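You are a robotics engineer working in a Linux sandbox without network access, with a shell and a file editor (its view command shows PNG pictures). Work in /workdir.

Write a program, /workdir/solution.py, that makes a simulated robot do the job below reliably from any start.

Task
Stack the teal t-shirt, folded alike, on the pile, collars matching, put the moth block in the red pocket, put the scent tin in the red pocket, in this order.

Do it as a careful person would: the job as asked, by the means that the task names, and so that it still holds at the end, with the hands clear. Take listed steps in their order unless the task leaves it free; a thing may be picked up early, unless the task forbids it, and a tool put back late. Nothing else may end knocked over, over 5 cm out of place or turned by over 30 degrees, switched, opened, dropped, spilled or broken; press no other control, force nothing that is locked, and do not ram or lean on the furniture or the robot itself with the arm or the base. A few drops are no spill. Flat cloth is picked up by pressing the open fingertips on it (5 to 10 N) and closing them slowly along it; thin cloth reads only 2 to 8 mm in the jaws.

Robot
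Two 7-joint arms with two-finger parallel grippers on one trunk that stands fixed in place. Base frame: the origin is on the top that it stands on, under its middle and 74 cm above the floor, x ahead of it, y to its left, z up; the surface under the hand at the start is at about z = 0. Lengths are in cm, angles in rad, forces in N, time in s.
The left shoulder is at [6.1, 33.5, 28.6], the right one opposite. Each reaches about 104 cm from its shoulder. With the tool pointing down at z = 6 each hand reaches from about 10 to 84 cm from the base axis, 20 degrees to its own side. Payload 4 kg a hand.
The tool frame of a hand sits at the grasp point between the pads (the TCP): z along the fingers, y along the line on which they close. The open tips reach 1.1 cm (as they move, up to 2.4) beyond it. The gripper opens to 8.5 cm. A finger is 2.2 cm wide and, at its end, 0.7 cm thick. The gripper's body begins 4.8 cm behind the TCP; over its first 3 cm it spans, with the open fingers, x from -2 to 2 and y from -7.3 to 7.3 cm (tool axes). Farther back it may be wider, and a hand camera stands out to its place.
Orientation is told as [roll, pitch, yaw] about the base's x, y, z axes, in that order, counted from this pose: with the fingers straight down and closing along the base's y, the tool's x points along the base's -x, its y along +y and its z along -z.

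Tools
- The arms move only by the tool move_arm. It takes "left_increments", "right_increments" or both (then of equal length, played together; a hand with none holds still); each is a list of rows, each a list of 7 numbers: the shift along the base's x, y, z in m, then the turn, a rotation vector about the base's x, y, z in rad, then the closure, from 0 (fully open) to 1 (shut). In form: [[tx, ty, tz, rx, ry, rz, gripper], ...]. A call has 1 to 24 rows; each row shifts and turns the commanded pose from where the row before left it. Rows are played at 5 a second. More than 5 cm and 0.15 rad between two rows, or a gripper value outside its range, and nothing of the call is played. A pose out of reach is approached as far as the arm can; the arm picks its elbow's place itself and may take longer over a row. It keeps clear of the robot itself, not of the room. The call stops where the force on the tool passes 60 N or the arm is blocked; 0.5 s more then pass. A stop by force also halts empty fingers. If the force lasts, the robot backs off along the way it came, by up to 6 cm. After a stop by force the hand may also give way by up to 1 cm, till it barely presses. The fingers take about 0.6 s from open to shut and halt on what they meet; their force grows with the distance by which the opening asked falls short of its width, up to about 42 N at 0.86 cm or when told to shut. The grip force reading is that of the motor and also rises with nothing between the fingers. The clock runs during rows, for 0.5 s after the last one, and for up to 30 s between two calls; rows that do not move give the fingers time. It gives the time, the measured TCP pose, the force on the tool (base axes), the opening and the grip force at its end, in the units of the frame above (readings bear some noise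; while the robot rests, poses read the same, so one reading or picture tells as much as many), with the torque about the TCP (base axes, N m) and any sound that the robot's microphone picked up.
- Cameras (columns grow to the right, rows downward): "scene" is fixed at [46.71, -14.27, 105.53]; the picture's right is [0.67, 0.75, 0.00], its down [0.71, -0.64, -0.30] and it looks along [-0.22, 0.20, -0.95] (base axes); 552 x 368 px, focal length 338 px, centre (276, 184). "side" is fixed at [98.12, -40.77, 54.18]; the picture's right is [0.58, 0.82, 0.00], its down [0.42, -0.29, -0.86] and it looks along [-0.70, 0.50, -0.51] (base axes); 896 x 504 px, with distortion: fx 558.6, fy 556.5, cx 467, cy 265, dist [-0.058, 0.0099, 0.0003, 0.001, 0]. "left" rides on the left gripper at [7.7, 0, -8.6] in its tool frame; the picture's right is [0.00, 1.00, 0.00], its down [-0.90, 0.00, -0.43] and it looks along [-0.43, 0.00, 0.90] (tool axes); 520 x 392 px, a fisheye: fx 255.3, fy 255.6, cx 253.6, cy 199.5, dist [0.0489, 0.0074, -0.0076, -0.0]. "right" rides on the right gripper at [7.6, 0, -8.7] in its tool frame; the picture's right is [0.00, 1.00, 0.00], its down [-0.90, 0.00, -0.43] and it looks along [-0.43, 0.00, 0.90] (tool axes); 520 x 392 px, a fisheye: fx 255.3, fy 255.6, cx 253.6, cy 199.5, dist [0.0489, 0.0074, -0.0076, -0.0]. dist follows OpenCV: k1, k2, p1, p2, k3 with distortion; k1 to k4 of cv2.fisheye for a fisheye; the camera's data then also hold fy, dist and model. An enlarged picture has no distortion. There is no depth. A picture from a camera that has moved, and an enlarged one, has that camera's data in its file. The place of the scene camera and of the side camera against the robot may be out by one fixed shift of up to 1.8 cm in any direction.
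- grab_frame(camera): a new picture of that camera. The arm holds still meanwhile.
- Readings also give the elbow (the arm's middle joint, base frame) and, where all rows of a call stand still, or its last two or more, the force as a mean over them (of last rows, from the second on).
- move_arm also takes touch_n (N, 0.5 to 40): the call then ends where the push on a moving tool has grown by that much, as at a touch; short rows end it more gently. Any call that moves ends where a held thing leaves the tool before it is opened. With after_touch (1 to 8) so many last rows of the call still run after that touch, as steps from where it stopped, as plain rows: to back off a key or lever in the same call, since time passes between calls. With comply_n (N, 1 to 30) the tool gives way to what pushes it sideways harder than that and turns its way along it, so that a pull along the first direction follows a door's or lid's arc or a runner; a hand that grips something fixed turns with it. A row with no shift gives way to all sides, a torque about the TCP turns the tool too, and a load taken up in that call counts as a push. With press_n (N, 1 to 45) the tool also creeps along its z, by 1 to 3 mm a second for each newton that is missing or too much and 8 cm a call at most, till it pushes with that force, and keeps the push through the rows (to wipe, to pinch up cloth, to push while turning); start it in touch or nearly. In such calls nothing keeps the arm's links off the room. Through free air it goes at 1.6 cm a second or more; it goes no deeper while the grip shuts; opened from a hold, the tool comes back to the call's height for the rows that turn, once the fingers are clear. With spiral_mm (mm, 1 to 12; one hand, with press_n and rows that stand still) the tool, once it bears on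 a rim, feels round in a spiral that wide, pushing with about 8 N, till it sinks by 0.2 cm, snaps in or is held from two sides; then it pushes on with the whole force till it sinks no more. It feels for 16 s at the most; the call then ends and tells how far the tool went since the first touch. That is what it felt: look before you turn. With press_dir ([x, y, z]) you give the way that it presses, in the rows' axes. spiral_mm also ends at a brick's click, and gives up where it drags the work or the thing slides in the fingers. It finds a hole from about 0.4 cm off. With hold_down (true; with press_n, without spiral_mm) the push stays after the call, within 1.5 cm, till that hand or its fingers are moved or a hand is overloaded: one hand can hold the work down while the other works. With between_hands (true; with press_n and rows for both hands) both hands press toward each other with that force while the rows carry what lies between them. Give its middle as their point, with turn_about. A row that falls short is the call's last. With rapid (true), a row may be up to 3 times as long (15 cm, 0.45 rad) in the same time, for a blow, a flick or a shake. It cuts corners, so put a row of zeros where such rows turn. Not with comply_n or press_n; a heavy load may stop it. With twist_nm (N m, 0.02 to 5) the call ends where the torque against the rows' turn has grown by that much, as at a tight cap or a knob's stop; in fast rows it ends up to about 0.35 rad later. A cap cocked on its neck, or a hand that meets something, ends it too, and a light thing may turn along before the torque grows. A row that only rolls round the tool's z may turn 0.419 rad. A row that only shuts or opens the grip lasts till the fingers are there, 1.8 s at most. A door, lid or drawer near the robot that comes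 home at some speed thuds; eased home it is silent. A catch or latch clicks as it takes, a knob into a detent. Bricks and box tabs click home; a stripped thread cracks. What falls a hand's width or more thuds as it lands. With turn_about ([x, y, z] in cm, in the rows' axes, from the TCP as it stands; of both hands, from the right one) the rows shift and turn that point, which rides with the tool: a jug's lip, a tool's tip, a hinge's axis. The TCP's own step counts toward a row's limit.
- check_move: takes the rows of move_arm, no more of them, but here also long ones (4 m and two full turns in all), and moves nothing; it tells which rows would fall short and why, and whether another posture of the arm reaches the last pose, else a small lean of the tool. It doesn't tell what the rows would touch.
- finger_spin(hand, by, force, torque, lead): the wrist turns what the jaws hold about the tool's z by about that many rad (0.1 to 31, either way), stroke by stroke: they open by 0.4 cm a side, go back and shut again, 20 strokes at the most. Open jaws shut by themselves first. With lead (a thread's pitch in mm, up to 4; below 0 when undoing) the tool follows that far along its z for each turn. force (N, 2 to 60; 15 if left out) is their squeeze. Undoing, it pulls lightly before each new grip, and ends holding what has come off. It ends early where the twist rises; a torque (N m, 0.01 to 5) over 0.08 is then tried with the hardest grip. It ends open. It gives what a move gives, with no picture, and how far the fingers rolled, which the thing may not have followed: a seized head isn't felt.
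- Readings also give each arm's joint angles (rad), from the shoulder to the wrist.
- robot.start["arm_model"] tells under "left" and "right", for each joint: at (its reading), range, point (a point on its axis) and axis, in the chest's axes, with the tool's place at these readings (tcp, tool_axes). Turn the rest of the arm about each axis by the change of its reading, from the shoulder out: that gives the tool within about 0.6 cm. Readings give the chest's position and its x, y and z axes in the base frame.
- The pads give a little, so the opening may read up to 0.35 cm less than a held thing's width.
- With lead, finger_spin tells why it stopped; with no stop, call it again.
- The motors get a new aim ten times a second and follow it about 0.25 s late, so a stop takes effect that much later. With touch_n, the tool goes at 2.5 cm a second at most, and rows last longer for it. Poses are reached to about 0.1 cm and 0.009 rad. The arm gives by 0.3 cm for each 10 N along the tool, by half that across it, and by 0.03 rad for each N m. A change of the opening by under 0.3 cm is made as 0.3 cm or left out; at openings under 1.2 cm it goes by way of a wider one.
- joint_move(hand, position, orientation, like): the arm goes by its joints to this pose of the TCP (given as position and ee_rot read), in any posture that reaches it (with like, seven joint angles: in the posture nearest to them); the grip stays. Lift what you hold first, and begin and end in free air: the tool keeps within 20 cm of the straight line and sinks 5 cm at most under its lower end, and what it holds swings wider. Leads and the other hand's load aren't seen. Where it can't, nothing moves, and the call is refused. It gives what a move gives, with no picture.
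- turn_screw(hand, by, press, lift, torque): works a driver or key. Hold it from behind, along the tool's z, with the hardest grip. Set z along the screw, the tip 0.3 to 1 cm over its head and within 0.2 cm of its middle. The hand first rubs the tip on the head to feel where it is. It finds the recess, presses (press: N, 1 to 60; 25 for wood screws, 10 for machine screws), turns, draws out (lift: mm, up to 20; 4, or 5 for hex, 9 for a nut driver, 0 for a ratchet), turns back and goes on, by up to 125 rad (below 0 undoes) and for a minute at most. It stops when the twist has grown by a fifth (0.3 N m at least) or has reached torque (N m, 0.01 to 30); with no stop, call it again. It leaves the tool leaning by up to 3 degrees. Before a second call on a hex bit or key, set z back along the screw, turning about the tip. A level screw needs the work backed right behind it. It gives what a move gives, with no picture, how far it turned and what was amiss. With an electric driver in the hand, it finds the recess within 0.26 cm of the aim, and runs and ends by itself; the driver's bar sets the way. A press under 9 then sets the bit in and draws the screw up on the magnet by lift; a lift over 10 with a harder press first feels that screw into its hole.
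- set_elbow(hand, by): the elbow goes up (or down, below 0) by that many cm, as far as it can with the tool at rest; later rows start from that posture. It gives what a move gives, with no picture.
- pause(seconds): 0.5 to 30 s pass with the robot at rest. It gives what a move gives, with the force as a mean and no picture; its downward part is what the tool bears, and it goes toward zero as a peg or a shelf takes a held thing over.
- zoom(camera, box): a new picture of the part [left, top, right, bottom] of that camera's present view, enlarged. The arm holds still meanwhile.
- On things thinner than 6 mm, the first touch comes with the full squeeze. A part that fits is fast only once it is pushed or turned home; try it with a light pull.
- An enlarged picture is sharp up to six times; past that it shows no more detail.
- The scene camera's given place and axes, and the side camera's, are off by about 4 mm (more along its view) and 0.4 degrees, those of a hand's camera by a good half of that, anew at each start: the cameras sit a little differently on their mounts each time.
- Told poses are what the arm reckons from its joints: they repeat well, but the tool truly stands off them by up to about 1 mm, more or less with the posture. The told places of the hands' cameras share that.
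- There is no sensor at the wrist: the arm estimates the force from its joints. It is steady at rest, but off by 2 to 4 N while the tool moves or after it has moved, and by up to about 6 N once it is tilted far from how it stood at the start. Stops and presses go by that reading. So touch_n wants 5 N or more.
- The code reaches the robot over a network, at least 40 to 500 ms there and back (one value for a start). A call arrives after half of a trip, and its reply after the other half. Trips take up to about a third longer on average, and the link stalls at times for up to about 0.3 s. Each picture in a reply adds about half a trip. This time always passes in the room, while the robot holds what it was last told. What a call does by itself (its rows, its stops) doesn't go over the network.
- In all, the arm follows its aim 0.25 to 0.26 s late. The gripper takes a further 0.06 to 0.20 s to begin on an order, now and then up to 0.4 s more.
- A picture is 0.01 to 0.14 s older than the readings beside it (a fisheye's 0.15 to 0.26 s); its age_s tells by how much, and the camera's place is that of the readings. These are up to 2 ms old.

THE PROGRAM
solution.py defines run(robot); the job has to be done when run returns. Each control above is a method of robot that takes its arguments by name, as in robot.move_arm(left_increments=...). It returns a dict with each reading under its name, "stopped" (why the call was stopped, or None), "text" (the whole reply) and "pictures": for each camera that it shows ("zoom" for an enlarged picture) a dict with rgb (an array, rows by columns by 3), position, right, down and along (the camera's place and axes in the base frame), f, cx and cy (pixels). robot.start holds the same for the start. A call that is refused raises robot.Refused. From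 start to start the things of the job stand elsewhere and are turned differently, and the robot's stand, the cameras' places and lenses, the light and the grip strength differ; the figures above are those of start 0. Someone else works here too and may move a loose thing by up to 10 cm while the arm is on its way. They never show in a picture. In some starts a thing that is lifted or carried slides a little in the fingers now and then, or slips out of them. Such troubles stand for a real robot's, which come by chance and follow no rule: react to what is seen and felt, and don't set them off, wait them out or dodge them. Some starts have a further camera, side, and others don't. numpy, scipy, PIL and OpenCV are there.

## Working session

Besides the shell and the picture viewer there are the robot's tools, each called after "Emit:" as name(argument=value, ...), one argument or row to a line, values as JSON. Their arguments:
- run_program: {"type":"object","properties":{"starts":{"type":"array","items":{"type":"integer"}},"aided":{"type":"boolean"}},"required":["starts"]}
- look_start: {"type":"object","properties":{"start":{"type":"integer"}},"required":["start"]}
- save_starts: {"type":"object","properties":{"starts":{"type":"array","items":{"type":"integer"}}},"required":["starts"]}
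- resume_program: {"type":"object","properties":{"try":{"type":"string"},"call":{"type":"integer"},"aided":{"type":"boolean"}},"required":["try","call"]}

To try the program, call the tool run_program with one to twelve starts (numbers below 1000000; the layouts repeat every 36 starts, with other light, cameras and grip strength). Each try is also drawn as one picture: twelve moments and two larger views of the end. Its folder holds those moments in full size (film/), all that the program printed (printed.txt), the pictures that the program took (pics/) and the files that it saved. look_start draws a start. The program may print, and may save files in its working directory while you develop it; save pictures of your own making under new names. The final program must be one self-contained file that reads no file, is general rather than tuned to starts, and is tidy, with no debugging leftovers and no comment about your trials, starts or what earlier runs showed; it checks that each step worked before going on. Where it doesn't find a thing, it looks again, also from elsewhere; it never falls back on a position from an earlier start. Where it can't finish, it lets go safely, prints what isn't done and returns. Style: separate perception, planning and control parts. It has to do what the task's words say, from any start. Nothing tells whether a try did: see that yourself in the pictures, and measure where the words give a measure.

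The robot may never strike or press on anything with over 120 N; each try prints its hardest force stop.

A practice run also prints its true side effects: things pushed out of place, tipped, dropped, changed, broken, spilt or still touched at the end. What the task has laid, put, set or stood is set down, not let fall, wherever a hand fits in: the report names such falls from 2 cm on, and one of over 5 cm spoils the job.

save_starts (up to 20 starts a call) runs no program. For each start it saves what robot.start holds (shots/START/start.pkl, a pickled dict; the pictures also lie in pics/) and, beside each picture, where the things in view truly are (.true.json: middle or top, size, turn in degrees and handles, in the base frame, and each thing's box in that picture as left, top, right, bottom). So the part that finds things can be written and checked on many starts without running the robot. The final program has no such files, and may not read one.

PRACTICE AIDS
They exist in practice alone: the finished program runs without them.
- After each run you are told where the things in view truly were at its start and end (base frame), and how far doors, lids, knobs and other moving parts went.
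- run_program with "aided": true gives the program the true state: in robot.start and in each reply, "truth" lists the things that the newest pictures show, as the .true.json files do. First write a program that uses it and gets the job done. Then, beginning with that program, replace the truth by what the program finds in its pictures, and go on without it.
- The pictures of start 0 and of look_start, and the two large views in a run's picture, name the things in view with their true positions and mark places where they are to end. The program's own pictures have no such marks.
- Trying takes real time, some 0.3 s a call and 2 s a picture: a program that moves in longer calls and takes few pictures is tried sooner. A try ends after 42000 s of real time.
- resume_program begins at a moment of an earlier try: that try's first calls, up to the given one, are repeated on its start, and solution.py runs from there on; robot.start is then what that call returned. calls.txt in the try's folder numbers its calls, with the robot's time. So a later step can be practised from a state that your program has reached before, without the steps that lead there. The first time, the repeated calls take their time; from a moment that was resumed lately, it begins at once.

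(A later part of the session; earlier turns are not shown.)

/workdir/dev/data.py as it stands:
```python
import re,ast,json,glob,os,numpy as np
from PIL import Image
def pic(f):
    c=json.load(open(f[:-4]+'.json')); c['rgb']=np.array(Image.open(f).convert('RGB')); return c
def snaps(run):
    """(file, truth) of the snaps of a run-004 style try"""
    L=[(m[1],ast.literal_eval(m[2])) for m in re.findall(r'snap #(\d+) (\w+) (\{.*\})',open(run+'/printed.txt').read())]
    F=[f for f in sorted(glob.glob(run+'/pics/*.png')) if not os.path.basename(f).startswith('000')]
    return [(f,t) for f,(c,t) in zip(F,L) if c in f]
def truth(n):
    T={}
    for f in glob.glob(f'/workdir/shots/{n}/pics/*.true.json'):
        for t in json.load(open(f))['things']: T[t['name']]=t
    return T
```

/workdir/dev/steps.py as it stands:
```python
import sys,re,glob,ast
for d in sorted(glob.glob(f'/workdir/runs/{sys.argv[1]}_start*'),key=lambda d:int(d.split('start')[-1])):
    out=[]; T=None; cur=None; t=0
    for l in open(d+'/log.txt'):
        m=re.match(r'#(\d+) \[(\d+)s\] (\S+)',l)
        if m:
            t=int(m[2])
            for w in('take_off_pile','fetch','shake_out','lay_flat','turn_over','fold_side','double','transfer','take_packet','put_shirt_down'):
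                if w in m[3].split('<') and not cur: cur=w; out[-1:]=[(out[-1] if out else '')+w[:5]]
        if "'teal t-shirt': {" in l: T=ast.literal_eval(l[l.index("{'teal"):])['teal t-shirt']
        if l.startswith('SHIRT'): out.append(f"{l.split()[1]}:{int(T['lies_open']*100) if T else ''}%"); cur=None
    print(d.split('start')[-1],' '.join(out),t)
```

```bash
cd /workdir; cat dev/tail.py; cat dev/mock2.py; cat dev/kin.py; cat dev/edges.py; cat dev/seq.py
```

```text
# ============================ development only ============================
import os as _os, time as _time, traceback as _tb, inspect as _inspect
VARIANTS = {}
#VARIANTS#
_START = int(_os.getcwd().split('start')[-1].split('_')[0])
TUNE.update(VARIANTS.get(_START, {}))
_LOG = open('log.txt', 'w')
def _log(*a): print(*a, file=_LOG, flush=True)
class _Spy:
    def __init__(s, robot): s.r = robot; s.start = robot.start; s.Refused = robot.Refused; s.n = 0; s.t0 = _time.time(); s.clock = robot.start['clock']; s.pics = 0; s.job = None
    def __getattr__(s, name):
        def call(**kw):
            s.n += 1; t = _time.time()
            if t - s.t0 > TUNE.get('cap', 5200): raise RuntimeError('time cap')
            who = [f.function for f in _inspect.stack(0)[1:9] if f.function not in ('follow', 'run', '_run', '<lambda>', 'advance_shirt', 'stack_shirt', '<module>')][:3]
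            try: r = getattr(s.r, name)(**kw)
            except s.Refused as e:
                _log(f'#{s.n} {name} {who} REFUSED {e}'); raise
            head = f"#{s.n} [{_time.time()-s.t0:.0f}s] {'<'.join(who)} {name} real {_time.time()-t:.0f}"
            if name in ('grab_frame', 'zoom'):
                T = {x['name']: x for x in r.get('truth') or []}
                _log(head, kw, {k: {a: b for a, b in v.items() if a in ('centre', 'own_corners', 'neck', 'top_z', 'lies_open', 'yaw', 'corners')} for k, v in T.items() if k[:4] in ('teal', 'moth', 'scen')})
                return r
            if 'clock' in r:
                line = ''
                for h in HANDS:
                    if kw.get('hand') == h or h + '_increments' in kw:
                        line += f" | {h[0]} {np.round(r[h+'_position'],1).tolist()} w {r[h+'_grip_width']} g {r[h+'_gripper_force']} F {r[h+'_ft_force']} q {np.round(r[h+'_joint angles'],1).tolist()}".replace(', ', ' ')
                _log(head, f"sim {r['clock']-s.clock:.1f}", 'STOP ' + str(r['stopped']) if r['stopped'] else '', line); s.clock = r['clock']
                for l in r['text'].split('\n'):
                    if l and not l.startswith(('clock', 'left_', 'right_', 'chest')) and 'joints allow' not in l: _log('    !', l[:300])
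            return r
        return call
_ROUND = ['']
def _save(name, view, z):
    cv2.imwrite(name + ('' if name[:5] == 'shirt' else _ROUND[0]) + '.png', (view.map(z)[..., ::-1] * 205).clip(0, 255).astype(np.uint8))
_see = Job.see_shirt
def _see_shirt(self):
    view, outline = _see(self); self.k = getattr(self, 'k', 0) + 1; _save(f'shirt{self.k}', view, 0.3)
    h = self.flat and find_hem(outline, self.flat.yaw, 21)
    _log('PACKET', self.flat and find_packet(outline, self.flat.yaw))
    _log('SHIRT', self.k, h, h and side_edges(outline, h, 2, 41)[::12, 1:].round(1).T.tolist()); return view, outline
Job.see_shirt = _see_shirt
def _shot(self, name):
    r = self.arms.robot; cam = 'side' if 'side' in r.start['pictures'] else 'scene'
    cv2.imwrite(f'{name}{_ROUND[0]}_side.png', r.grab_frame(camera=cam)['pictures'][cam]['rgb'][..., ::-1])
def _zoom(self, name, hand, point, half):
    v = self.arms.look(hand); u = v.pixels(point); box = [int(max(0, u[0] - half)), int(max(0, u[1] - half)), int(min(520, u[0] + half)), int(min(392, u[1] + half))]
    cv2.imwrite(name + _ROUND[0] + '_zoom.png', self.arms.robot.zoom(camera=hand, box=box)['pictures']['zoom']['rgb'][..., ::-1]); return v
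def _low_look(self, name):
    p = self.pile; self.arms.swing('right', reaching('right', Pose(p.at(-12, -12), 14.0, p.yaw + 0.8, 0.9 * unit(p.yaw + 0.8), FULL_GAP)))
    _zoom(self, name + '_low', 'right', np.r_[p.origin, PILE_TOP], 150)
def _top_look(self, name):
    self.look_down('right', self.pile.origin, 34.0); v = _zoom(self, name, 'right', np.r_[self.pile.origin, PILE_TOP], 115); _save(name, v, PILE_TOP + 1)
    o = find_shirt(v, 5.6); l = self.pile.local(o); _log('MISFITS', name, self.pile, (np.array([-l[:, 0].min() - 11.45, l[:, 0].max() - 11.45, -l[:, 1].min() - 9.45, l[:, 1].max() - 9.45]).round(1), round(area(o)), _fault(v, self.pile)))
_fault = find_fault
def find_fault(view, pile):
    f = _fault(view, pile); _ROUND[0] += 'b'
    if TUNE.pop('redo', None): TUNE.update(TUNE.get('then', {})); return 'redo on purpose'
    return f if TUNE.get('may_redo') else None
def _hook(self, name):
    _log('HOOK', name); a = self.arms
    drop = TUNE.get('drop')
    if drop and drop[0] == name:
        TUNE['drop'] = None; a.follow({drop[1]: a.pose(drop[1]).moved(rise=0.3, gap=4.0)}, counts=(3,)); raise Trouble('dropped on purpose')
    if name == 'hanging':
        v = a.look('right'); _save('hanging', v, POCKET_RIM); _log('POCKET', self.pocket, find_pocket(v), find_pocket_by_end(v, self.pocket.yaw))
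    if name in ('strip', 'packet'): _zoom(self, name, 'left', np.r_[self.shirt_at, 0], 130)
    if name in ('hanging', 'turning', 'laid') or name == 'hoisted' and not self.is_untouched: _shot(self, name + str(getattr(self, 'k', '') if name == 'hoisted' else ''))
    if name == 'stacked': _top_look(self, name)
    if name == 'patted':
        _top_look(self, name); _low_look(self, name)
Job.hook = _hook
_fold = Job.fold_side
def _fold_side(self, *a):
    if TUNE.get('until_flat') and not TUNE.get('drop') and not TUNE.get('redo'): raise RuntimeError('far enough')
    _fold(self, *a)
Job.fold_side = _fold_side
_site = choose_folding_site
def choose_folding_site(table):
    s = _site(table); _log('SITE', s.origin, round(s.yaw, 2), 'far', round(table.far), 'left', round(table.left)); return s
_run = run
def run(robot):
    _log('TUNE', TUNE)
    try: _run(_Spy(robot))
    except Exception:
        _log(_tb.format_exc()); print(_tb.format_exc()[-120:])
"""Offline stand-in: arm kinematics, flat-shaded pictures and a scripted shirt."""
import sys,os,pickle,json,glob,numpy as np,cv2
sys.path[:0]=['/workdir','/workdir/dev']
from kin import Arm,R0; import data
from scipy.spatial.transform import Rotation as Rot
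n=int(sys.argv[1]); d=f'/workdir/tmp/dry_start{n}'; os.makedirs(d,exist_ok=True); os.chdir(d)
import solution as S
def shape(f,k):
    s=[x for x in data.snaps('/workdir/runs/004_start8') if 'left' in x[0]][k]; C=S.find_shirt(S.View(data.pic(s[0])),.3); return f(C).local(C)
def heapframe(C): a,b=S.find_corners(C,np.zeros(2)); return S.Frame(a.origin,S.angle(b.origin-a.origin))
HEAP=shape(heapframe,0); OUT=shape(lambda C:S.find_hem(C,1.6,13),1); FLAT=shape(lambda C:S.find_hem(C,.3,20),2)
def seg(p,q,a,b):
    t=np.linspace(0,1,12)[:,None]; return np.linalg.norm((p+t*(q-p))[:,None]-(a+t*(b-a))[None],axis=2).min()
class Mock:
    class Refused(Exception): pass
    def __init__(s):
        s.start=pickle.load(open(f'/workdir/shots/{n}/start.pkl','rb')); s.T=T=data.truth(n); s.s=dict(s.start,text='',stopped=None); s.worst={}
        s.arm={h:Arm(s.start,h) for h in S.HANDS}
        for a in s.arm.values(): a.rng[2]=[-1e-3,1e-3]
        s.q={h:np.array(s.start[h+'_joint angles']) for h in S.HANDS}; s.fresh={h:True for h in S.HANDS}
        t=np.array(T['teal t-shirt']['own_corners'])[:,:2]; f=S.Frame(t[2],S.angle(t[3]-t[2])); f.origin=f.at(-1.6); s.put(f,HEAP)
        s.left=T['teal t-shirt']['centre'][1]+16; s.far=61.2 if n in(9,14,16) else 71.3
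        if 'red pocket' in T: p=T['red pocket']; s.pocket=S.Frame(np.array(p['top'][:2]),np.radians(p['yaw']-90))
        else: s.pocket=S.Frame(np.array([53.,-28]),0.)
        s.items={i:S.Frame(np.array(T[i.name]['centre'][:2]),np.radians(T[i.name]['yaw']+90)) for i in(S.BLOCK,S.TIN)}; s.held=None
        s.left=max(s.left,s.pocket.origin[1]+66)
    def put(s,f,L,z=.3): s.shirt=np.c_[f.origin+L[:,:1]*f.along+L[:,1:]*f.across,np.full(len(L),z)]
    def warn(s,key,val,msg):
        import inspect; w=[f.function for f in inspect.stack(0) if f.function in('survey','fetch','trail_out','turn_over','shake_out','lay_flat','fold_side','double','transfer','stack','stow','see_shirt','pat_down','put_shirt_down','stack_shirt')][0]
        k=(w,key)
        if val>s.worst.get(k,(-1e9,))[0]: s.worst[k]=(val,msg)
    def set(s,h,p,R,q0):
        q0=np.array(q0,float); q0[2]=0; q,ep,er=s.arm[h].ik(np.array(p),R,q0,150); s.q[h]=q
        if ep>.5 or er>.05: s.warn(h+' short',ep+10*er,f'{np.round(p)} {ep:.1f} {er:.2f} q{q.round(1)}')
        if q[3]>2.5: s.warn(h+' j4',q[3],f'{q[3]:.2f} {np.round(p)}')
        if abs(q[5])<.1: s.warn(h+' j6',-abs(q[5]),f'{q[5]:.2f} {np.round(p)}')
        if abs(q[6])>2.85: s.warn(h+' j7',abs(q[6]),f'{q[6]:.2f}')
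        s.s[h+'_position']=list(p); s.s[h+'_ee_rot']=list(R.as_euler('xyz')); s.s[h+'_joint angles']=list(q)
    def caps(s,h):
        x,R,P,A=s.arm[h].fk(s.q[h]); sh=S.SHOULDER[h]; g=3.0+.27*s.s[h+'_grip_width']
        return dict(base=(sh*[1,1,0],sh,4.7),upper=(sh,P[3],4.7),fore=(P[3],P[5],4.5),wrist=(P[5],x-R[:,2]*13,4.4),knuckle=(x-R[:,2]*6.5-R[:,1]*g,x-R[:,2]*6.5+R[:,1]*g,2),cam=(x+R@[7.7,0,-8.6],x+R@[7.7,0,-12],2.6))
    def clear(s):
        if any(s.fresh.values()): return
        L,Rr=s.caps('left'),s.caps('right'); M=dict(mast=(np.array([2,0,0.]),np.array([2,0,100.]),2))
        own=lambda C:({k:C[k] for k in('wrist','knuckle','cam')},{k:C[k] for k in('base','upper')})
        for nm,(A,B) in dict(arms=(L,Rr),lmast=(L,M),rmast=(Rr,M),lown=own(L),rown=own(Rr)).items():
            c,w=min((seg(a[0],a[1],b[0],b[1])-a[2]-b[2],(i,j)) for i,a in A.items() for j,b in B.items())
            if c<3: s.warn(nm,-c,f"{c:.1f} {w} L{np.round(s.s['left_position'])} R{np.round(s.s['right_position'])}")
    def joint_move(s,hand,position,orientation,like):
        s.s=dict(s.s); s.fresh[hand]=False; s.set(hand,position,Rot.from_euler('xyz',orientation),like); s.clear(); return s.s
    def move_arm(s,**k):
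        s.s=dict(s.s); H=[h for h in S.HANDS if h+'_increments' in k]; N=len(k[H[0]+'_increments']); assert N<=24
        for i in range(N):
            for h in H:
                r=k[h+'_increments'][i]; assert np.linalg.norm(r[:3])<=.05 and np.linalg.norm(r[3:6])<=.15 and 0<=r[6]<=1,r
                p=np.array(s.s[h+'_position'])+np.array(r[:3])*100; R=Rot.from_rotvec(r[3:6])*Rot.from_euler('xyz',s.s[h+'_ee_rot'])
                if s.fresh[h]: s.s[h+'_position']=list(p)
                else: s.set(h,p,R,s.q[h])
                w=max(.5,8.5*(1-r[6]))
                if h=='right':
                    tip=(p+2.4*R.apply([0,0,-1])); hd=S.angle(R.apply([0,1,0]))
                    for it,f in s.items.items():
                        if s.held is None and np.linalg.norm(f.origin-tip[:2])<1 and tip[2]<2 and w<it.length: s.held=it
                    if s.held:
                        s.items[s.held]=S.Frame(tip[:2],hd)
                        if w>s.held.length: s.held=None
                        else: w=s.held.length
                s.s[h+'_grip_width']=w
            if i%2==(N-1)%2: s.clear()
        s.s['clock']+=.5+.2*N; return s.s
    def zoom(s,camera,box): return dict(s.s,pictures=dict(zoom=s.start['pictures']['left']))
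    def grab_frame(s,camera):
        if camera not in S.HANDS: return dict(s.s,pictures=s.start['pictures'])
        R=Rot.from_euler('xyz',s.s[camera+'_ee_rot']).as_matrix()@R0
        c=dict(s.start['pictures'][camera],position=s.s[camera+'_position']+R@[7.7,0,-8.6],right=R@[0,1,0],down=R@[-.902,0,-.431],along=R@[-.431,0,.902],rgb=np.full((392,520,3),(150,100,60),np.uint8))
        V=S.View(c); im=c['rgb']
        def poly(P,col,dense=True):
            P=np.array(P,float)
            if dense: P=np.vstack([a+np.linspace(0,1,60)[:,None]*(b-a) for a,b in zip(P,np.roll(P,-1,0))])
            l=(P-V.origin)@V.axes.T; r=np.linalg.norm(l[:,:2],axis=1); t=np.arctan2(r,l[:,2]); u=V.centre+V.focal*l[:,:2]*(np.where(t<1.3,t*np.polyval(V.lens,t*t),t*1.07)/r)[:,None]
            u=(u*16).astype(np.int32); cv2.fillPoly(im,[u if dense is not None else cv2.convexHull(u)],col,cv2.LINE_AA,4)
        box=lambda f,a,b,z:[[*f.at(i*a/2,j*b/2),z] for i,j in((1,1),(1,-1),(-1,-1),(-1,1))]
        poly([[s.far,s.left,0],[s.far,s.left-128,0],[s.far-80,s.left-128,0],[s.far-80,s.left,0]],(200,200,200))
        poly(box(S.Frame(s.pocket.at(0,-11.5),s.pocket.yaw),28,31,3.2),(180,137,97)); poly(box(s.pocket,26.8,6.8,3.6),(170,45,42)); poly(box(s.pocket,25.6,5.6,3.6),(180,137,97))
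        poly(box(S.Frame(s.pocket.at(0,-15.25),s.pocket.yaw),21.8,18.1,4.2),(205,127,74))
        for it,f in s.items.items(): poly(S.solid_points(it,f,.4),(150,105,178) if it.is_round else (190,102,80),None)
        poly(s.shirt,(60,135,125),False)
        if s.shirt[0,2]>5: poly(box(S.Frame(s.shirt[:,:2].mean(0),0.),7,7,5.8),(200,185,70))
        if s.s[camera+'_grip_width']>6:
            for x in(150,365): cv2.fillPoly(im,[np.array([[x-12,240],[x+12,240],[x+(x-257)*.6+45,392],[x+(x-257)*.6-45,392]],np.int32)],(25,25,25))
        return dict(s.s,pictures={camera:c})
M=Mock(); BOX=np.array([[a*11.,b*9] for a,b in((1,1),(1,-1),(-1,-1),(-1,1))])
def after(name,fn):
    old=getattr(S.Job,name)
    def new(self,*a): r=old(self,*a); fn(self,*a); return r
    setattr(S.Job,name,new)
after('shake_out',lambda j,*o:M.put(S.Frame(j.shirt_at+[4.5,-13.5],1.65),OUT))
after('trail_out',lambda j,*a:M.put(S.Frame(j.shirt_at+[-6,8],1.5),np.c_[24*np.cos(np.arange(0,6.28,.05)),8*np.sin(np.arange(0,6.28,.05))]))
after('lay_flat',lambda j,*a:M.put(j.flat,FLAT))
def folded(j,o,f,side,hw=8.4):
    L=f.local(M.shirt[:,:2]); L[:,1]=side*np.minimum(side*L[:,1],hw); M.put(f,L)
after('fold_side',folded)
after('double',lambda j,o,f:M.put(S.Frame(f.at(8),f.yaw),np.vstack([a+np.linspace(0,1,30)[:,None]*(b-a) for a,b in zip(BOX,np.roll(BOX,-1,0))]),1.))
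for nm in('transfer',): after(nm,lambda j,*a:M.put(j.pile,np.vstack([a+np.linspace(0,1,30)[:,None]*(b-a) for a,b in zip(BOX,np.roll(BOX,-1,0))]),5.8))
import io,contextlib; o=io.StringIO()
with contextlib.redirect_stdout(o): S.run(M)
site=[l for l in open('log.txt') if l.startswith('SITE')]
print(n,o.getvalue().replace('\n',' | ')[-700:],site and site[0][5:-1],f"clock {M.s['clock']:.0f}")
for k,v in M.worst.items(): print('    ',k,v[1])
import numpy as np, pickle
from scipy.spatial.transform import Rotation as Rot
R0=np.diag([-1.,1,-1])
def rot(roll=0,pitch=0,yaw=0): return Rot.from_euler('xyz',[roll,pitch,yaw])
def rodr(a,t):
    K=np.array([[0,-a[2],a[1]],[a[2],0,-a[0]],[-a[1],a[0],0]]); return np.eye(3)+np.sin(t)*K+(1-np.cos(t))*K@K
class Arm:
    def __init__(s,start,h):
        m=start['arm_model'][h]; s.at=np.array(m['at']); s.rng=np.array(m['range']); s.pt=np.array(m['point'])+start['chest position']; s.ax=np.array(m['axis']); s.ax/=np.linalg.norm(s.ax,axis=1)[:,None]
        s.tcp=np.array(m['tcp'])+start['chest position']; s.R=np.array(m['tool_axes']).T
    def fk(s,q):
        R=np.eye(3); t=np.zeros(3); P=[];A=[]
        for i in range(7):
            P.append(R@s.pt[i]+t); A.append(R@s.ax[i])
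            Ri=rodr(s.ax[i],q[i]-s.at[i]); t=R@(s.pt[i]-Ri@s.pt[i])+t; R=R@Ri
        return R@s.tcp+t,R@s.R,np.array(P),np.array(A)
    def ik(s,p,o,q,it=60):
        Rt=o.as_matrix()@R0; q=np.array(q,float)
        for k in range(it):
            x,R,P,A=s.fk(q)
            e=np.r_[(p-x)/30,Rot.from_matrix(Rt@R.T).as_rotvec()]
            if np.linalg.norm(e)<1e-3: break
            J=np.vstack([np.cross(A,x-P).T/30,A.T]); w=np.ones(7)
            for _ in range(3):
                Jw=J*w; dq=w*(Jw.T@np.linalg.solve(Jw@Jw.T+1e-3*np.eye(6),e))
                dq*=min(1,0.3/np.abs(dq).max())
                bad=((q+dq<s.rng[:,0])|(q+dq>s.rng[:,1]))&(w>0)
                if not bad.any(): break
                w[bad]=0
            q=np.clip(q+dq,s.rng[:,0],s.rng[:,1])
        return q,np.linalg.norm(e[:3])*30,np.linalg.norm(e[3:])
if __name__=='__main__':
    st=pickle.load(open('shots/6/start.pkl','rb'))
    L=Arm(st,'left');R=Arm(st,'right')
    for nm,a,p,o in [('L',L,[47.9,35.4,2],rot(0,0,-.9)),('L',L,[47.9,35.4,2],rot(0,0,-2.5)),('R',R,[31.6,23,2],rot(0,0,.65)),('L',L,[45,35,55],rot(0,-.7,0)),('R',R,[45,-10,55],rot(0,-.7,0)),('R',R,[45,0,55],rot(0,0,0)),('L',L,[45,45,55],rot(0,0,0)),('L',L,[55,45,55],rot(0,0,0)),('L',L,[25,40,3],rot(0,0,0)),('L',L,[25,40,3],rot(0,0.5,0))]:
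        q,ep,er=a.ik(np.array(p,float),o,a.at); print(nm,p,o.as_euler('xyz').round(2),q.round(2),round(ep,2),round(er,3))
import sys,re,glob,numpy as np,cv2,os
sys.path[:0]=['/workdir/dev']; os.makedirs('/workdir/tmp/dry_start0',exist_ok=True); os.chdir('/workdir/tmp/dry_start0'); sys.path.insert(0,'/workdir')
import solution as S
class V:
    def __init__(s,f): s.m=cv2.imread(f)[...,::-1].astype(np.float32)/205
    def map(s,z): return s.m
    mask=S.View.mask; hidden=S.View.hidden
np.set_printoptions(linewidth=200,suppress=True,precision=1,floatmode='fixed')
if __name__=='__main__':
  for d in sorted(glob.glob(f'/workdir/runs/{sys.argv[1]}_start*'),key=lambda d:int(d.split('start')[-1])):
    try:
        yaw=float(re.search(r'SITE \[.*\] ([\d.]+)',open(d+'/log.txt').read())[1])
        o=[S.find_shirt(V(f'{d}/shirt{k}.png'),.3) for k in (3,4,5)]; f=S.find_hem(o[0],yaw,21)
        def e(o,c): E=S.side_edges(o,f,1,42); return np.interp([3,12,22,30,35,38.5],E[:,0],E[:,c])
        def tips(o):
            l=f.local(o); return np.array([l[m][l[m,0].argmax()] for m in (l[:,1]>0,l[:,1]<0)])
        print(f"{d.split('start')[-1]:>2} len {f.length:.1f} R1",e(o[1],2),'R2',e(o[2],2),'L2',e(o[2],1),'tips',tips(o[0])[:,1],tips(o[2])[:,1])
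    except Exception as x: print(d,x)
import sys,glob,cv2,numpy as np
run=sys.argv[1]; k0,k1=int(sys.argv[2]),int(sys.argv[3]); rows=[]
for s in sys.argv[4:]:
    row=[]
    for k in range(k0,k1+1):
        im=cv2.imread(f'/workdir/runs/{run}_start{s}/shirt{k}.png')
        im=np.zeros((400,420,3),np.uint8) if im is None else im[25:425,330:750][::-1,::-1].copy()
        im=cv2.resize(im,(196,187),interpolation=cv2.INTER_AREA); cv2.putText(im,f'{s}:{k}',(2,12),0,.45,(0,0,255),1); row.append(im)
    rows.append(np.hstack(row))
cv2.imwrite('/workdir/tmp/m2.png',np.vstack(rows))
```

```bash
cd /workdir; ls runs; ls runs/010_start3 | head -100; cat runs/010_start3/printed.txt | head -30; python3 dev/true.py 010; python3 dev/steps.py 010
```

```text
002_start0
003_start3
003_start6
003_start8
004_start0
004_start11
004_start18
004_start3
004_start4
004_start6
004_start8
004_start9
005_start0
005_start1
005_start13
005_start14
005_start17
005_start19
005_start2
005_start3
005_start4
005_start5
005_start7
005_start9
006_start0
006_start1
006_start14
006_start19
006_start2
006_start3
006_start4
006_start5
006_start6
006_start7
006_start8
006_start9
007_start0
007_start1
007_start10
007_start11
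007_start12
007_start15
007_start16
007_start18
007_start3
007_start5
007_start7
007_start9
008_start0
008_start1
008_start10
008_start11
008_start13
008_start16
008_start17
008_start18
008_start3
008_start5
008_start7
008_start9
009_start12
009_start13
009_start14
009_start15
009_start16
009_start18
009_start19
009_start2
009_start3
009_start4
009_start6
009_start8
010_start0
010_start13
010_start14
010_start16
010_start17
010_start19
010_start2
010_start3
010_start4
010_start5
010_start7
010_start9
calls.txt
film
film.png
hanging.png
hanging_side.png
hangingb.png
hangingb_side.png
hoisted10b_side.png
hoisted9b_side.png
laid_side.png
laidb_side.png
log.txt
packet_zoom.png
packetb_zoom.png
patted.png
patted_low_zoom.png
patted_zoom.png
pics
printed.txt
shirt1.png
shirt10.png
shirt11.png
shirt12.png
shirt13.png
shirt14.png
shirt15.png
shirt16.png
shirt17.png
shirt18.png
shirt19.png
shirt2.png
shirt3.png
shirt4.png
shirt5.png
shirt6.png
shirt7.png
shirt8.png
shirt9.png
solution.py
stacked.png
stacked_zoom.png
stackedb.png
stackedb_zoom.png
strip_zoom.png
stripb_zoom.png
The t-shirt is not stacked neatly: redo on purpose.
RuntimeError('time cap')
                                         ^^^^^^^^^^^^^^^^^^^^^^^^^^^^^^
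RuntimeError: time cap

  0 stac [[-10.3, -7.3], [-10.1, 9.9], [10.5, -8.5], [10.7, 8.8]] W 17.2 17.3 neck [-10.4, 1.3] lowz 5.4
  0 patt [[-10.3, -7.9], [-10.3, 9.7], [10.7, -8.6], [11.3, 8.8]] W 17.6 17.4 neck [-10.8, 1.0] lowz 5.2 | pile err [-0.1, 0.5] -0.02 22.9 18.9 tab 22.6x17.5 0.37 0.3 0.67 0.59
  2 stac [[-7.4, -12.5], [-9.2, 9.3], [10.5, -9.7], [11.8, 10.0]] W 21.8 19.6 neck [-10.3, -1.2] lowz 4.3
  2 patt [[-7.3, -12.5], [-9.3, 9.5], [11.9, -8.5], [12.3, 9.9]] W 22.0 18.5 neck [-10.4, -1.2] lowz 4.4 | pile err [0.4, 0.6] -0.0 22.9 18.9 tab 22.8x18.9 0.28 0.24 0.72 0.64
  3 stac [[-8.9, -9.4], [-9.8, 10.5], [10.4, -7.8], [10.8, 9.1]] W 19.9 16.9 neck [-10.3, 1.2] lowz 5.4
  3 patt [[-9.0, -9.5], [-9.8, 10.6], [10.9, -7.6], [11.6, 8.4]] W 20.1 16.0 neck [-10.7, 1.1] lowz 5.3 | pile err [-0.3, 0.6] 0.0 22.9 18.9 tab 22.2x18.0 0.36 0.32 0.68 0.79
  3 stac [[-8.1, -10.0], [-9.2, 10.6], [10.6, -8.2], [11.5, 8.6]] W 20.7 16.8 neck [-10.3, 1.3] lowz 5.5
  4 stac [[-9.0, -9.8], [-10.2, 8.1], [11.1, -8.6], [10.2, 8.4]] W 17.9 17.0 neck [-9.7, -0.1] lowz 5.5
  4 patt [[-9.4, -9.8], [-10.5, 8.4], [11.2, -8.6], [10.8, 8.5]] W 18.1 17.1 neck [-10.6, -0.2] lowz 5.3 | pile err [0.1, -0.4] -0.0 22.9 18.9 tab 21.9x16.8 0.35 0.29 0.7 0.77
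  5 stac [[-9.6, -10.1], [-9.5, 7.5], [10.8, -8.8], [11.2, 6.5]] W 17.6 15.3 neck [-10.2, -1.4] lowz 5.4
  5 patt [[-9.5, -10.4], [-9.7, 7.3], [10.4, -9.6], [11.5, 6.4]] W 17.7 16.0 neck [-10.5, -1.8] lowz 5.2 | pile err [-0.2, -0.7] -0.02 22.9 18.9 tab 21.8x17.2 0.39 0.33 0.72 0.75
  7 stac [[-10.7, -10.0], [-9.3, 9.8], [9.2, -9.5], [10.3, 9.9]] W 19.8 19.3 neck [-10.4, 0.2] lowz 5.1
  7 patt [[-10.6, -10.2], [-9.3, 9.9], [9.7, -9.4], [10.6, 9.9]] W 20.1 19.4 neck [-10.5, 0.3] lowz 5.3 | pile err [-0.1, 0.2] -0.01 22.9 18.9 tab 22.0x19.2 0.29 0.26 0.8 0.45
  9 stac [[-10.3, -8.7], [-7.3, 11.2], [10.6, -8.6], [11.4, 7.9]] W 19.9 16.4 neck [-9.2, 1.9] lowz 5.4
  9 patt [[-10.3, -8.7], [-6.8, 11.6], [10.7, -8.5], [11.8, 7.8]] W 20.3 16.3 neck [-9.1, 2.2] lowz 5.2 | pile err [0.2, 0.3] -0.01 22.9 18.9 tab 21.1x17.9 0.32 0.22 0.65 0.65
 13 stac [[-8.9, -9.3], [-9.4, 9.0], [10.3, -8.2], [10.2, 7.4]] W 18.3 15.7 neck [-10.1, -0.2] lowz 5.3
 13 patt [[-8.9, -9.3], [-9.7, 9.1], [10.7, -8.1], [10.3, 7.6]] W 18.4 15.7 neck [-10.5, -0.2] lowz 5.1 | pile err [0.1, 0.3] -0.01 22.9 18.9 tab 21.3x16.9 0.33 0.18 0.41 0.67
 14 stac [[-9.3, -8.8], [-9.5, 9.0], [10.4, -8.4], [11.1, 8.8]] W 17.7 17.3 neck [-9.9, 0.3] lowz 5.3
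 14 patt [[-9.0, -9.2], [-9.7, 8.9], [10.3, -8.5], [11.2, 8.7]] W 18.2 17.2 neck [-10.3, 0.1] lowz 5.2 | pile err [0.0, 0.0] -0.0 22.9 18.9 tab 21.5x17.0 0.31 0.28 0.65 0.71
 16 stac [[-10.6, -9.0], [-11.0, 8.2], [10.4, -7.9], [9.2, 8.5]] W 17.2 16.4 neck [-10.2, -2.4] lowz 4.4
 16 patt [[-9.2, -10.2], [-11.0, 8.3], [10.7, -8.0], [9.3, 8.5]] W 18.5 16.5 neck [-10.4, -2.4] lowz 4.9 | pile err [-0.1, 0.1] -0.01 22.9 18.9 tab 19.6x17.1 0.56 0.68
 16 stac [[-7.8, -8.6], [-11.6, 9.8], [10.9, -8.4], [11.0, 8.9]] W 18.4 17.3 neck [6.3, 3.4] lowz 3.2
 16 patt [[-7.7, -8.9], [-10.8, 10.5], [11.2, -8.4], [11.0, 9.0]] W 19.3 17.4 neck [6.1, 3.4] lowz 3.5 | pile err [-0.1, 0.1] -0.02 22.9 18.9 tab 22.8x17.0 0.56 0.68 0.72 0.76
 17 stac [[-10.0, -9.3], [-8.7, 8.6], [10.5, -7.8], [10.6, 7.6]] W 17.9 15.4 neck [-9.6, -2.2] lowz 5.0
 17 patt [[-9.9, -9.7], [-8.7, 8.6], [10.9, -8.0], [10.8, 7.4]] W 18.2 15.4 neck [-9.7, -2.3] lowz 4.9 | pile err [-0.1, 0.2] -0.01 22.9 18.9 tab 21.0x16.6 0.24 0.24 0.72 0.72
 19 stac [[-9.5, -8.2], [-9.4, 8.2], [10.8, -8.7], [11.3, 7.5]] W 16.4 16.2 neck [-9.6, 0.5] lowz 5.3
 19 patt [[-9.6, -8.4], [-9.3, 8.8], [10.9, -8.7], [11.5, 7.5]] W 17.2 16.2 neck [-10.1, 0.3] lowz 5.1 | pile err [0.3, -0.2] -0.02 22.9 18.9 tab 21.9x16.7 0.73 0.73
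0 1:20%shake 2:64%lay_f 3:94%fold_ 4:70%fold_ 5:49%doubl 6:27%trans 7:22%fetch 8:44%fetch 9:35%shake 10:56%shake 11:75%lay_f 12:93%turn_ 13:79%lay_f 14:76%lay_f 15:76%lay_f 16:76%lay_f 17:73%lay_f 18:74%lay_f 19:74%lay_f 20:89%fold_ 21:64%fetch 22:46%fetch 11507
2 1:21%shake 2:63%lay_f 3:93%fold_ 4:71%fold_ 5:51%doubl 6:28%trans 7:23%fetch 8:38%fetch 9:39%shake 10:34%shake 11:36%shake 12:36%shake 13:36%shake 14:36%shake 15:36%shake 16:40%fetch 17:41%fetch 18:40%shake 11619
3 1:21%shake 2:62%lay_f 3:95%fold_ 4:72%fold_ 5:50%doubl 6:28%trans 7:28%fetch 8:39%fetch 9:36%shake 10:45%shake 11:77%lay_f 12:80%fold_ 13:68%lay_f 14:93%turn_ 15:90%lay_f 16:94%fold_ 17:71%fold_ 18:50%doubl 19:28%trans 11514
4 1:21%shake 2:63%lay_f 3:93%fold_ 4:71%fold_ 5:48%doubl 6:26%trans 7:23%fetch 8:28%fetch 9:35%shake 10:48%shake 11:35%lay_f 12:57%lay_f 13:59%shake 14:83%lay_f 15:83%lay_f 16:81%fetch 11581
5 1:20%shake 2:62%lay_f 3:93%fold_ 4:67%fold_ 5:45%doubl 6:45%doubl 7:46%doubl 8:46%doubl 9:46%fetch 10:37%fetch 11:43%shake 12:59%shake 13:75%lay_f 14:94%fold_ 15:70%fold_ 16:48%doubl 17:26%trans 18:24%fetch 19:35%fetch 20:38%shake 21:55%shake 11555
7 1:21%shake 2:64%lay_f 3:95%fold_ 4:73%fold_ 5:52%doubl 6:28%trans 7:24%fetch 8:42%fetch 9:39%shake 10:43%shake 11:44%shake 12:84%fetch 13:32%fetch 14:34%shake 15:37%lay_f 11555
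9 1:21%shake 2:62%lay_f 3:95%fold_ 4:71%fold_ 5:50%doubl 6:26%trans 7:22%fetch 8:41%fetch 9:39%shake 10:52%shake 11:39%shake 12:82%fetch 13:39%fetch 14:35%shake 15:45%shake 16:47%shake 17:47%shake 11516
13 1:21%shake 2:64%lay_f 3:93%fold_ 4:70%fold_ 5:48%doubl 6:25%trans 7:31%fetch 8:31%fetch 9:41%fetch 10:32%shake 11:38%shake 12:42%shake 13:30%fetch 14:37%fetch 15:46%shake 11542
14 1:21%shake 2:64%lay_f 3:94%fold_ 4:70%fold_ 5:49%doubl 6:26%trans 7:24%fetch 8:40%fetch 9:38%shake 10:45%shake 11:82%lay_f 12:78%shake 13:69%lay_f 14:92%turn_ 15:76%fetch 16:44%fetch 17:34%shake 18:60%shake 19:60%shake 11512
16 1:21%shake 2:64%lay_f 3:96%fold_ 4:74%fold_ 5:49%doubl 6:25%trans 7:23%fetch 8:34%fetch 9:45%shake 10:52%lay_f 11:85%fold_ 12:66%fold_ 13:44%doubl 14:25%trans 15:25%trans 10912
17 1:21%shake 2:63%lay_f 3:95%fold_ 4:68%fold_ 5:46%doubl 6:25%trans 7:22%fetch 8:35%fetch 9:36%shake 10:52%shake 11:90%lay_f 12:83%lay_f 13:81%shake 14:88%lay_f 15:87%lay_f 11593
19 1:21%shake 2:64%lay_f 3:94%fold_ 4:70%fold_ 5:48%doubl 6:26%trans 7:25%fetch 8:41%fetch 9:34%shake 10:41%shake 11:44%shake 12:44%shake 13:44%shake 14:44%shake 15:44%shake 16:44%shake 17:44%shake 7947
```

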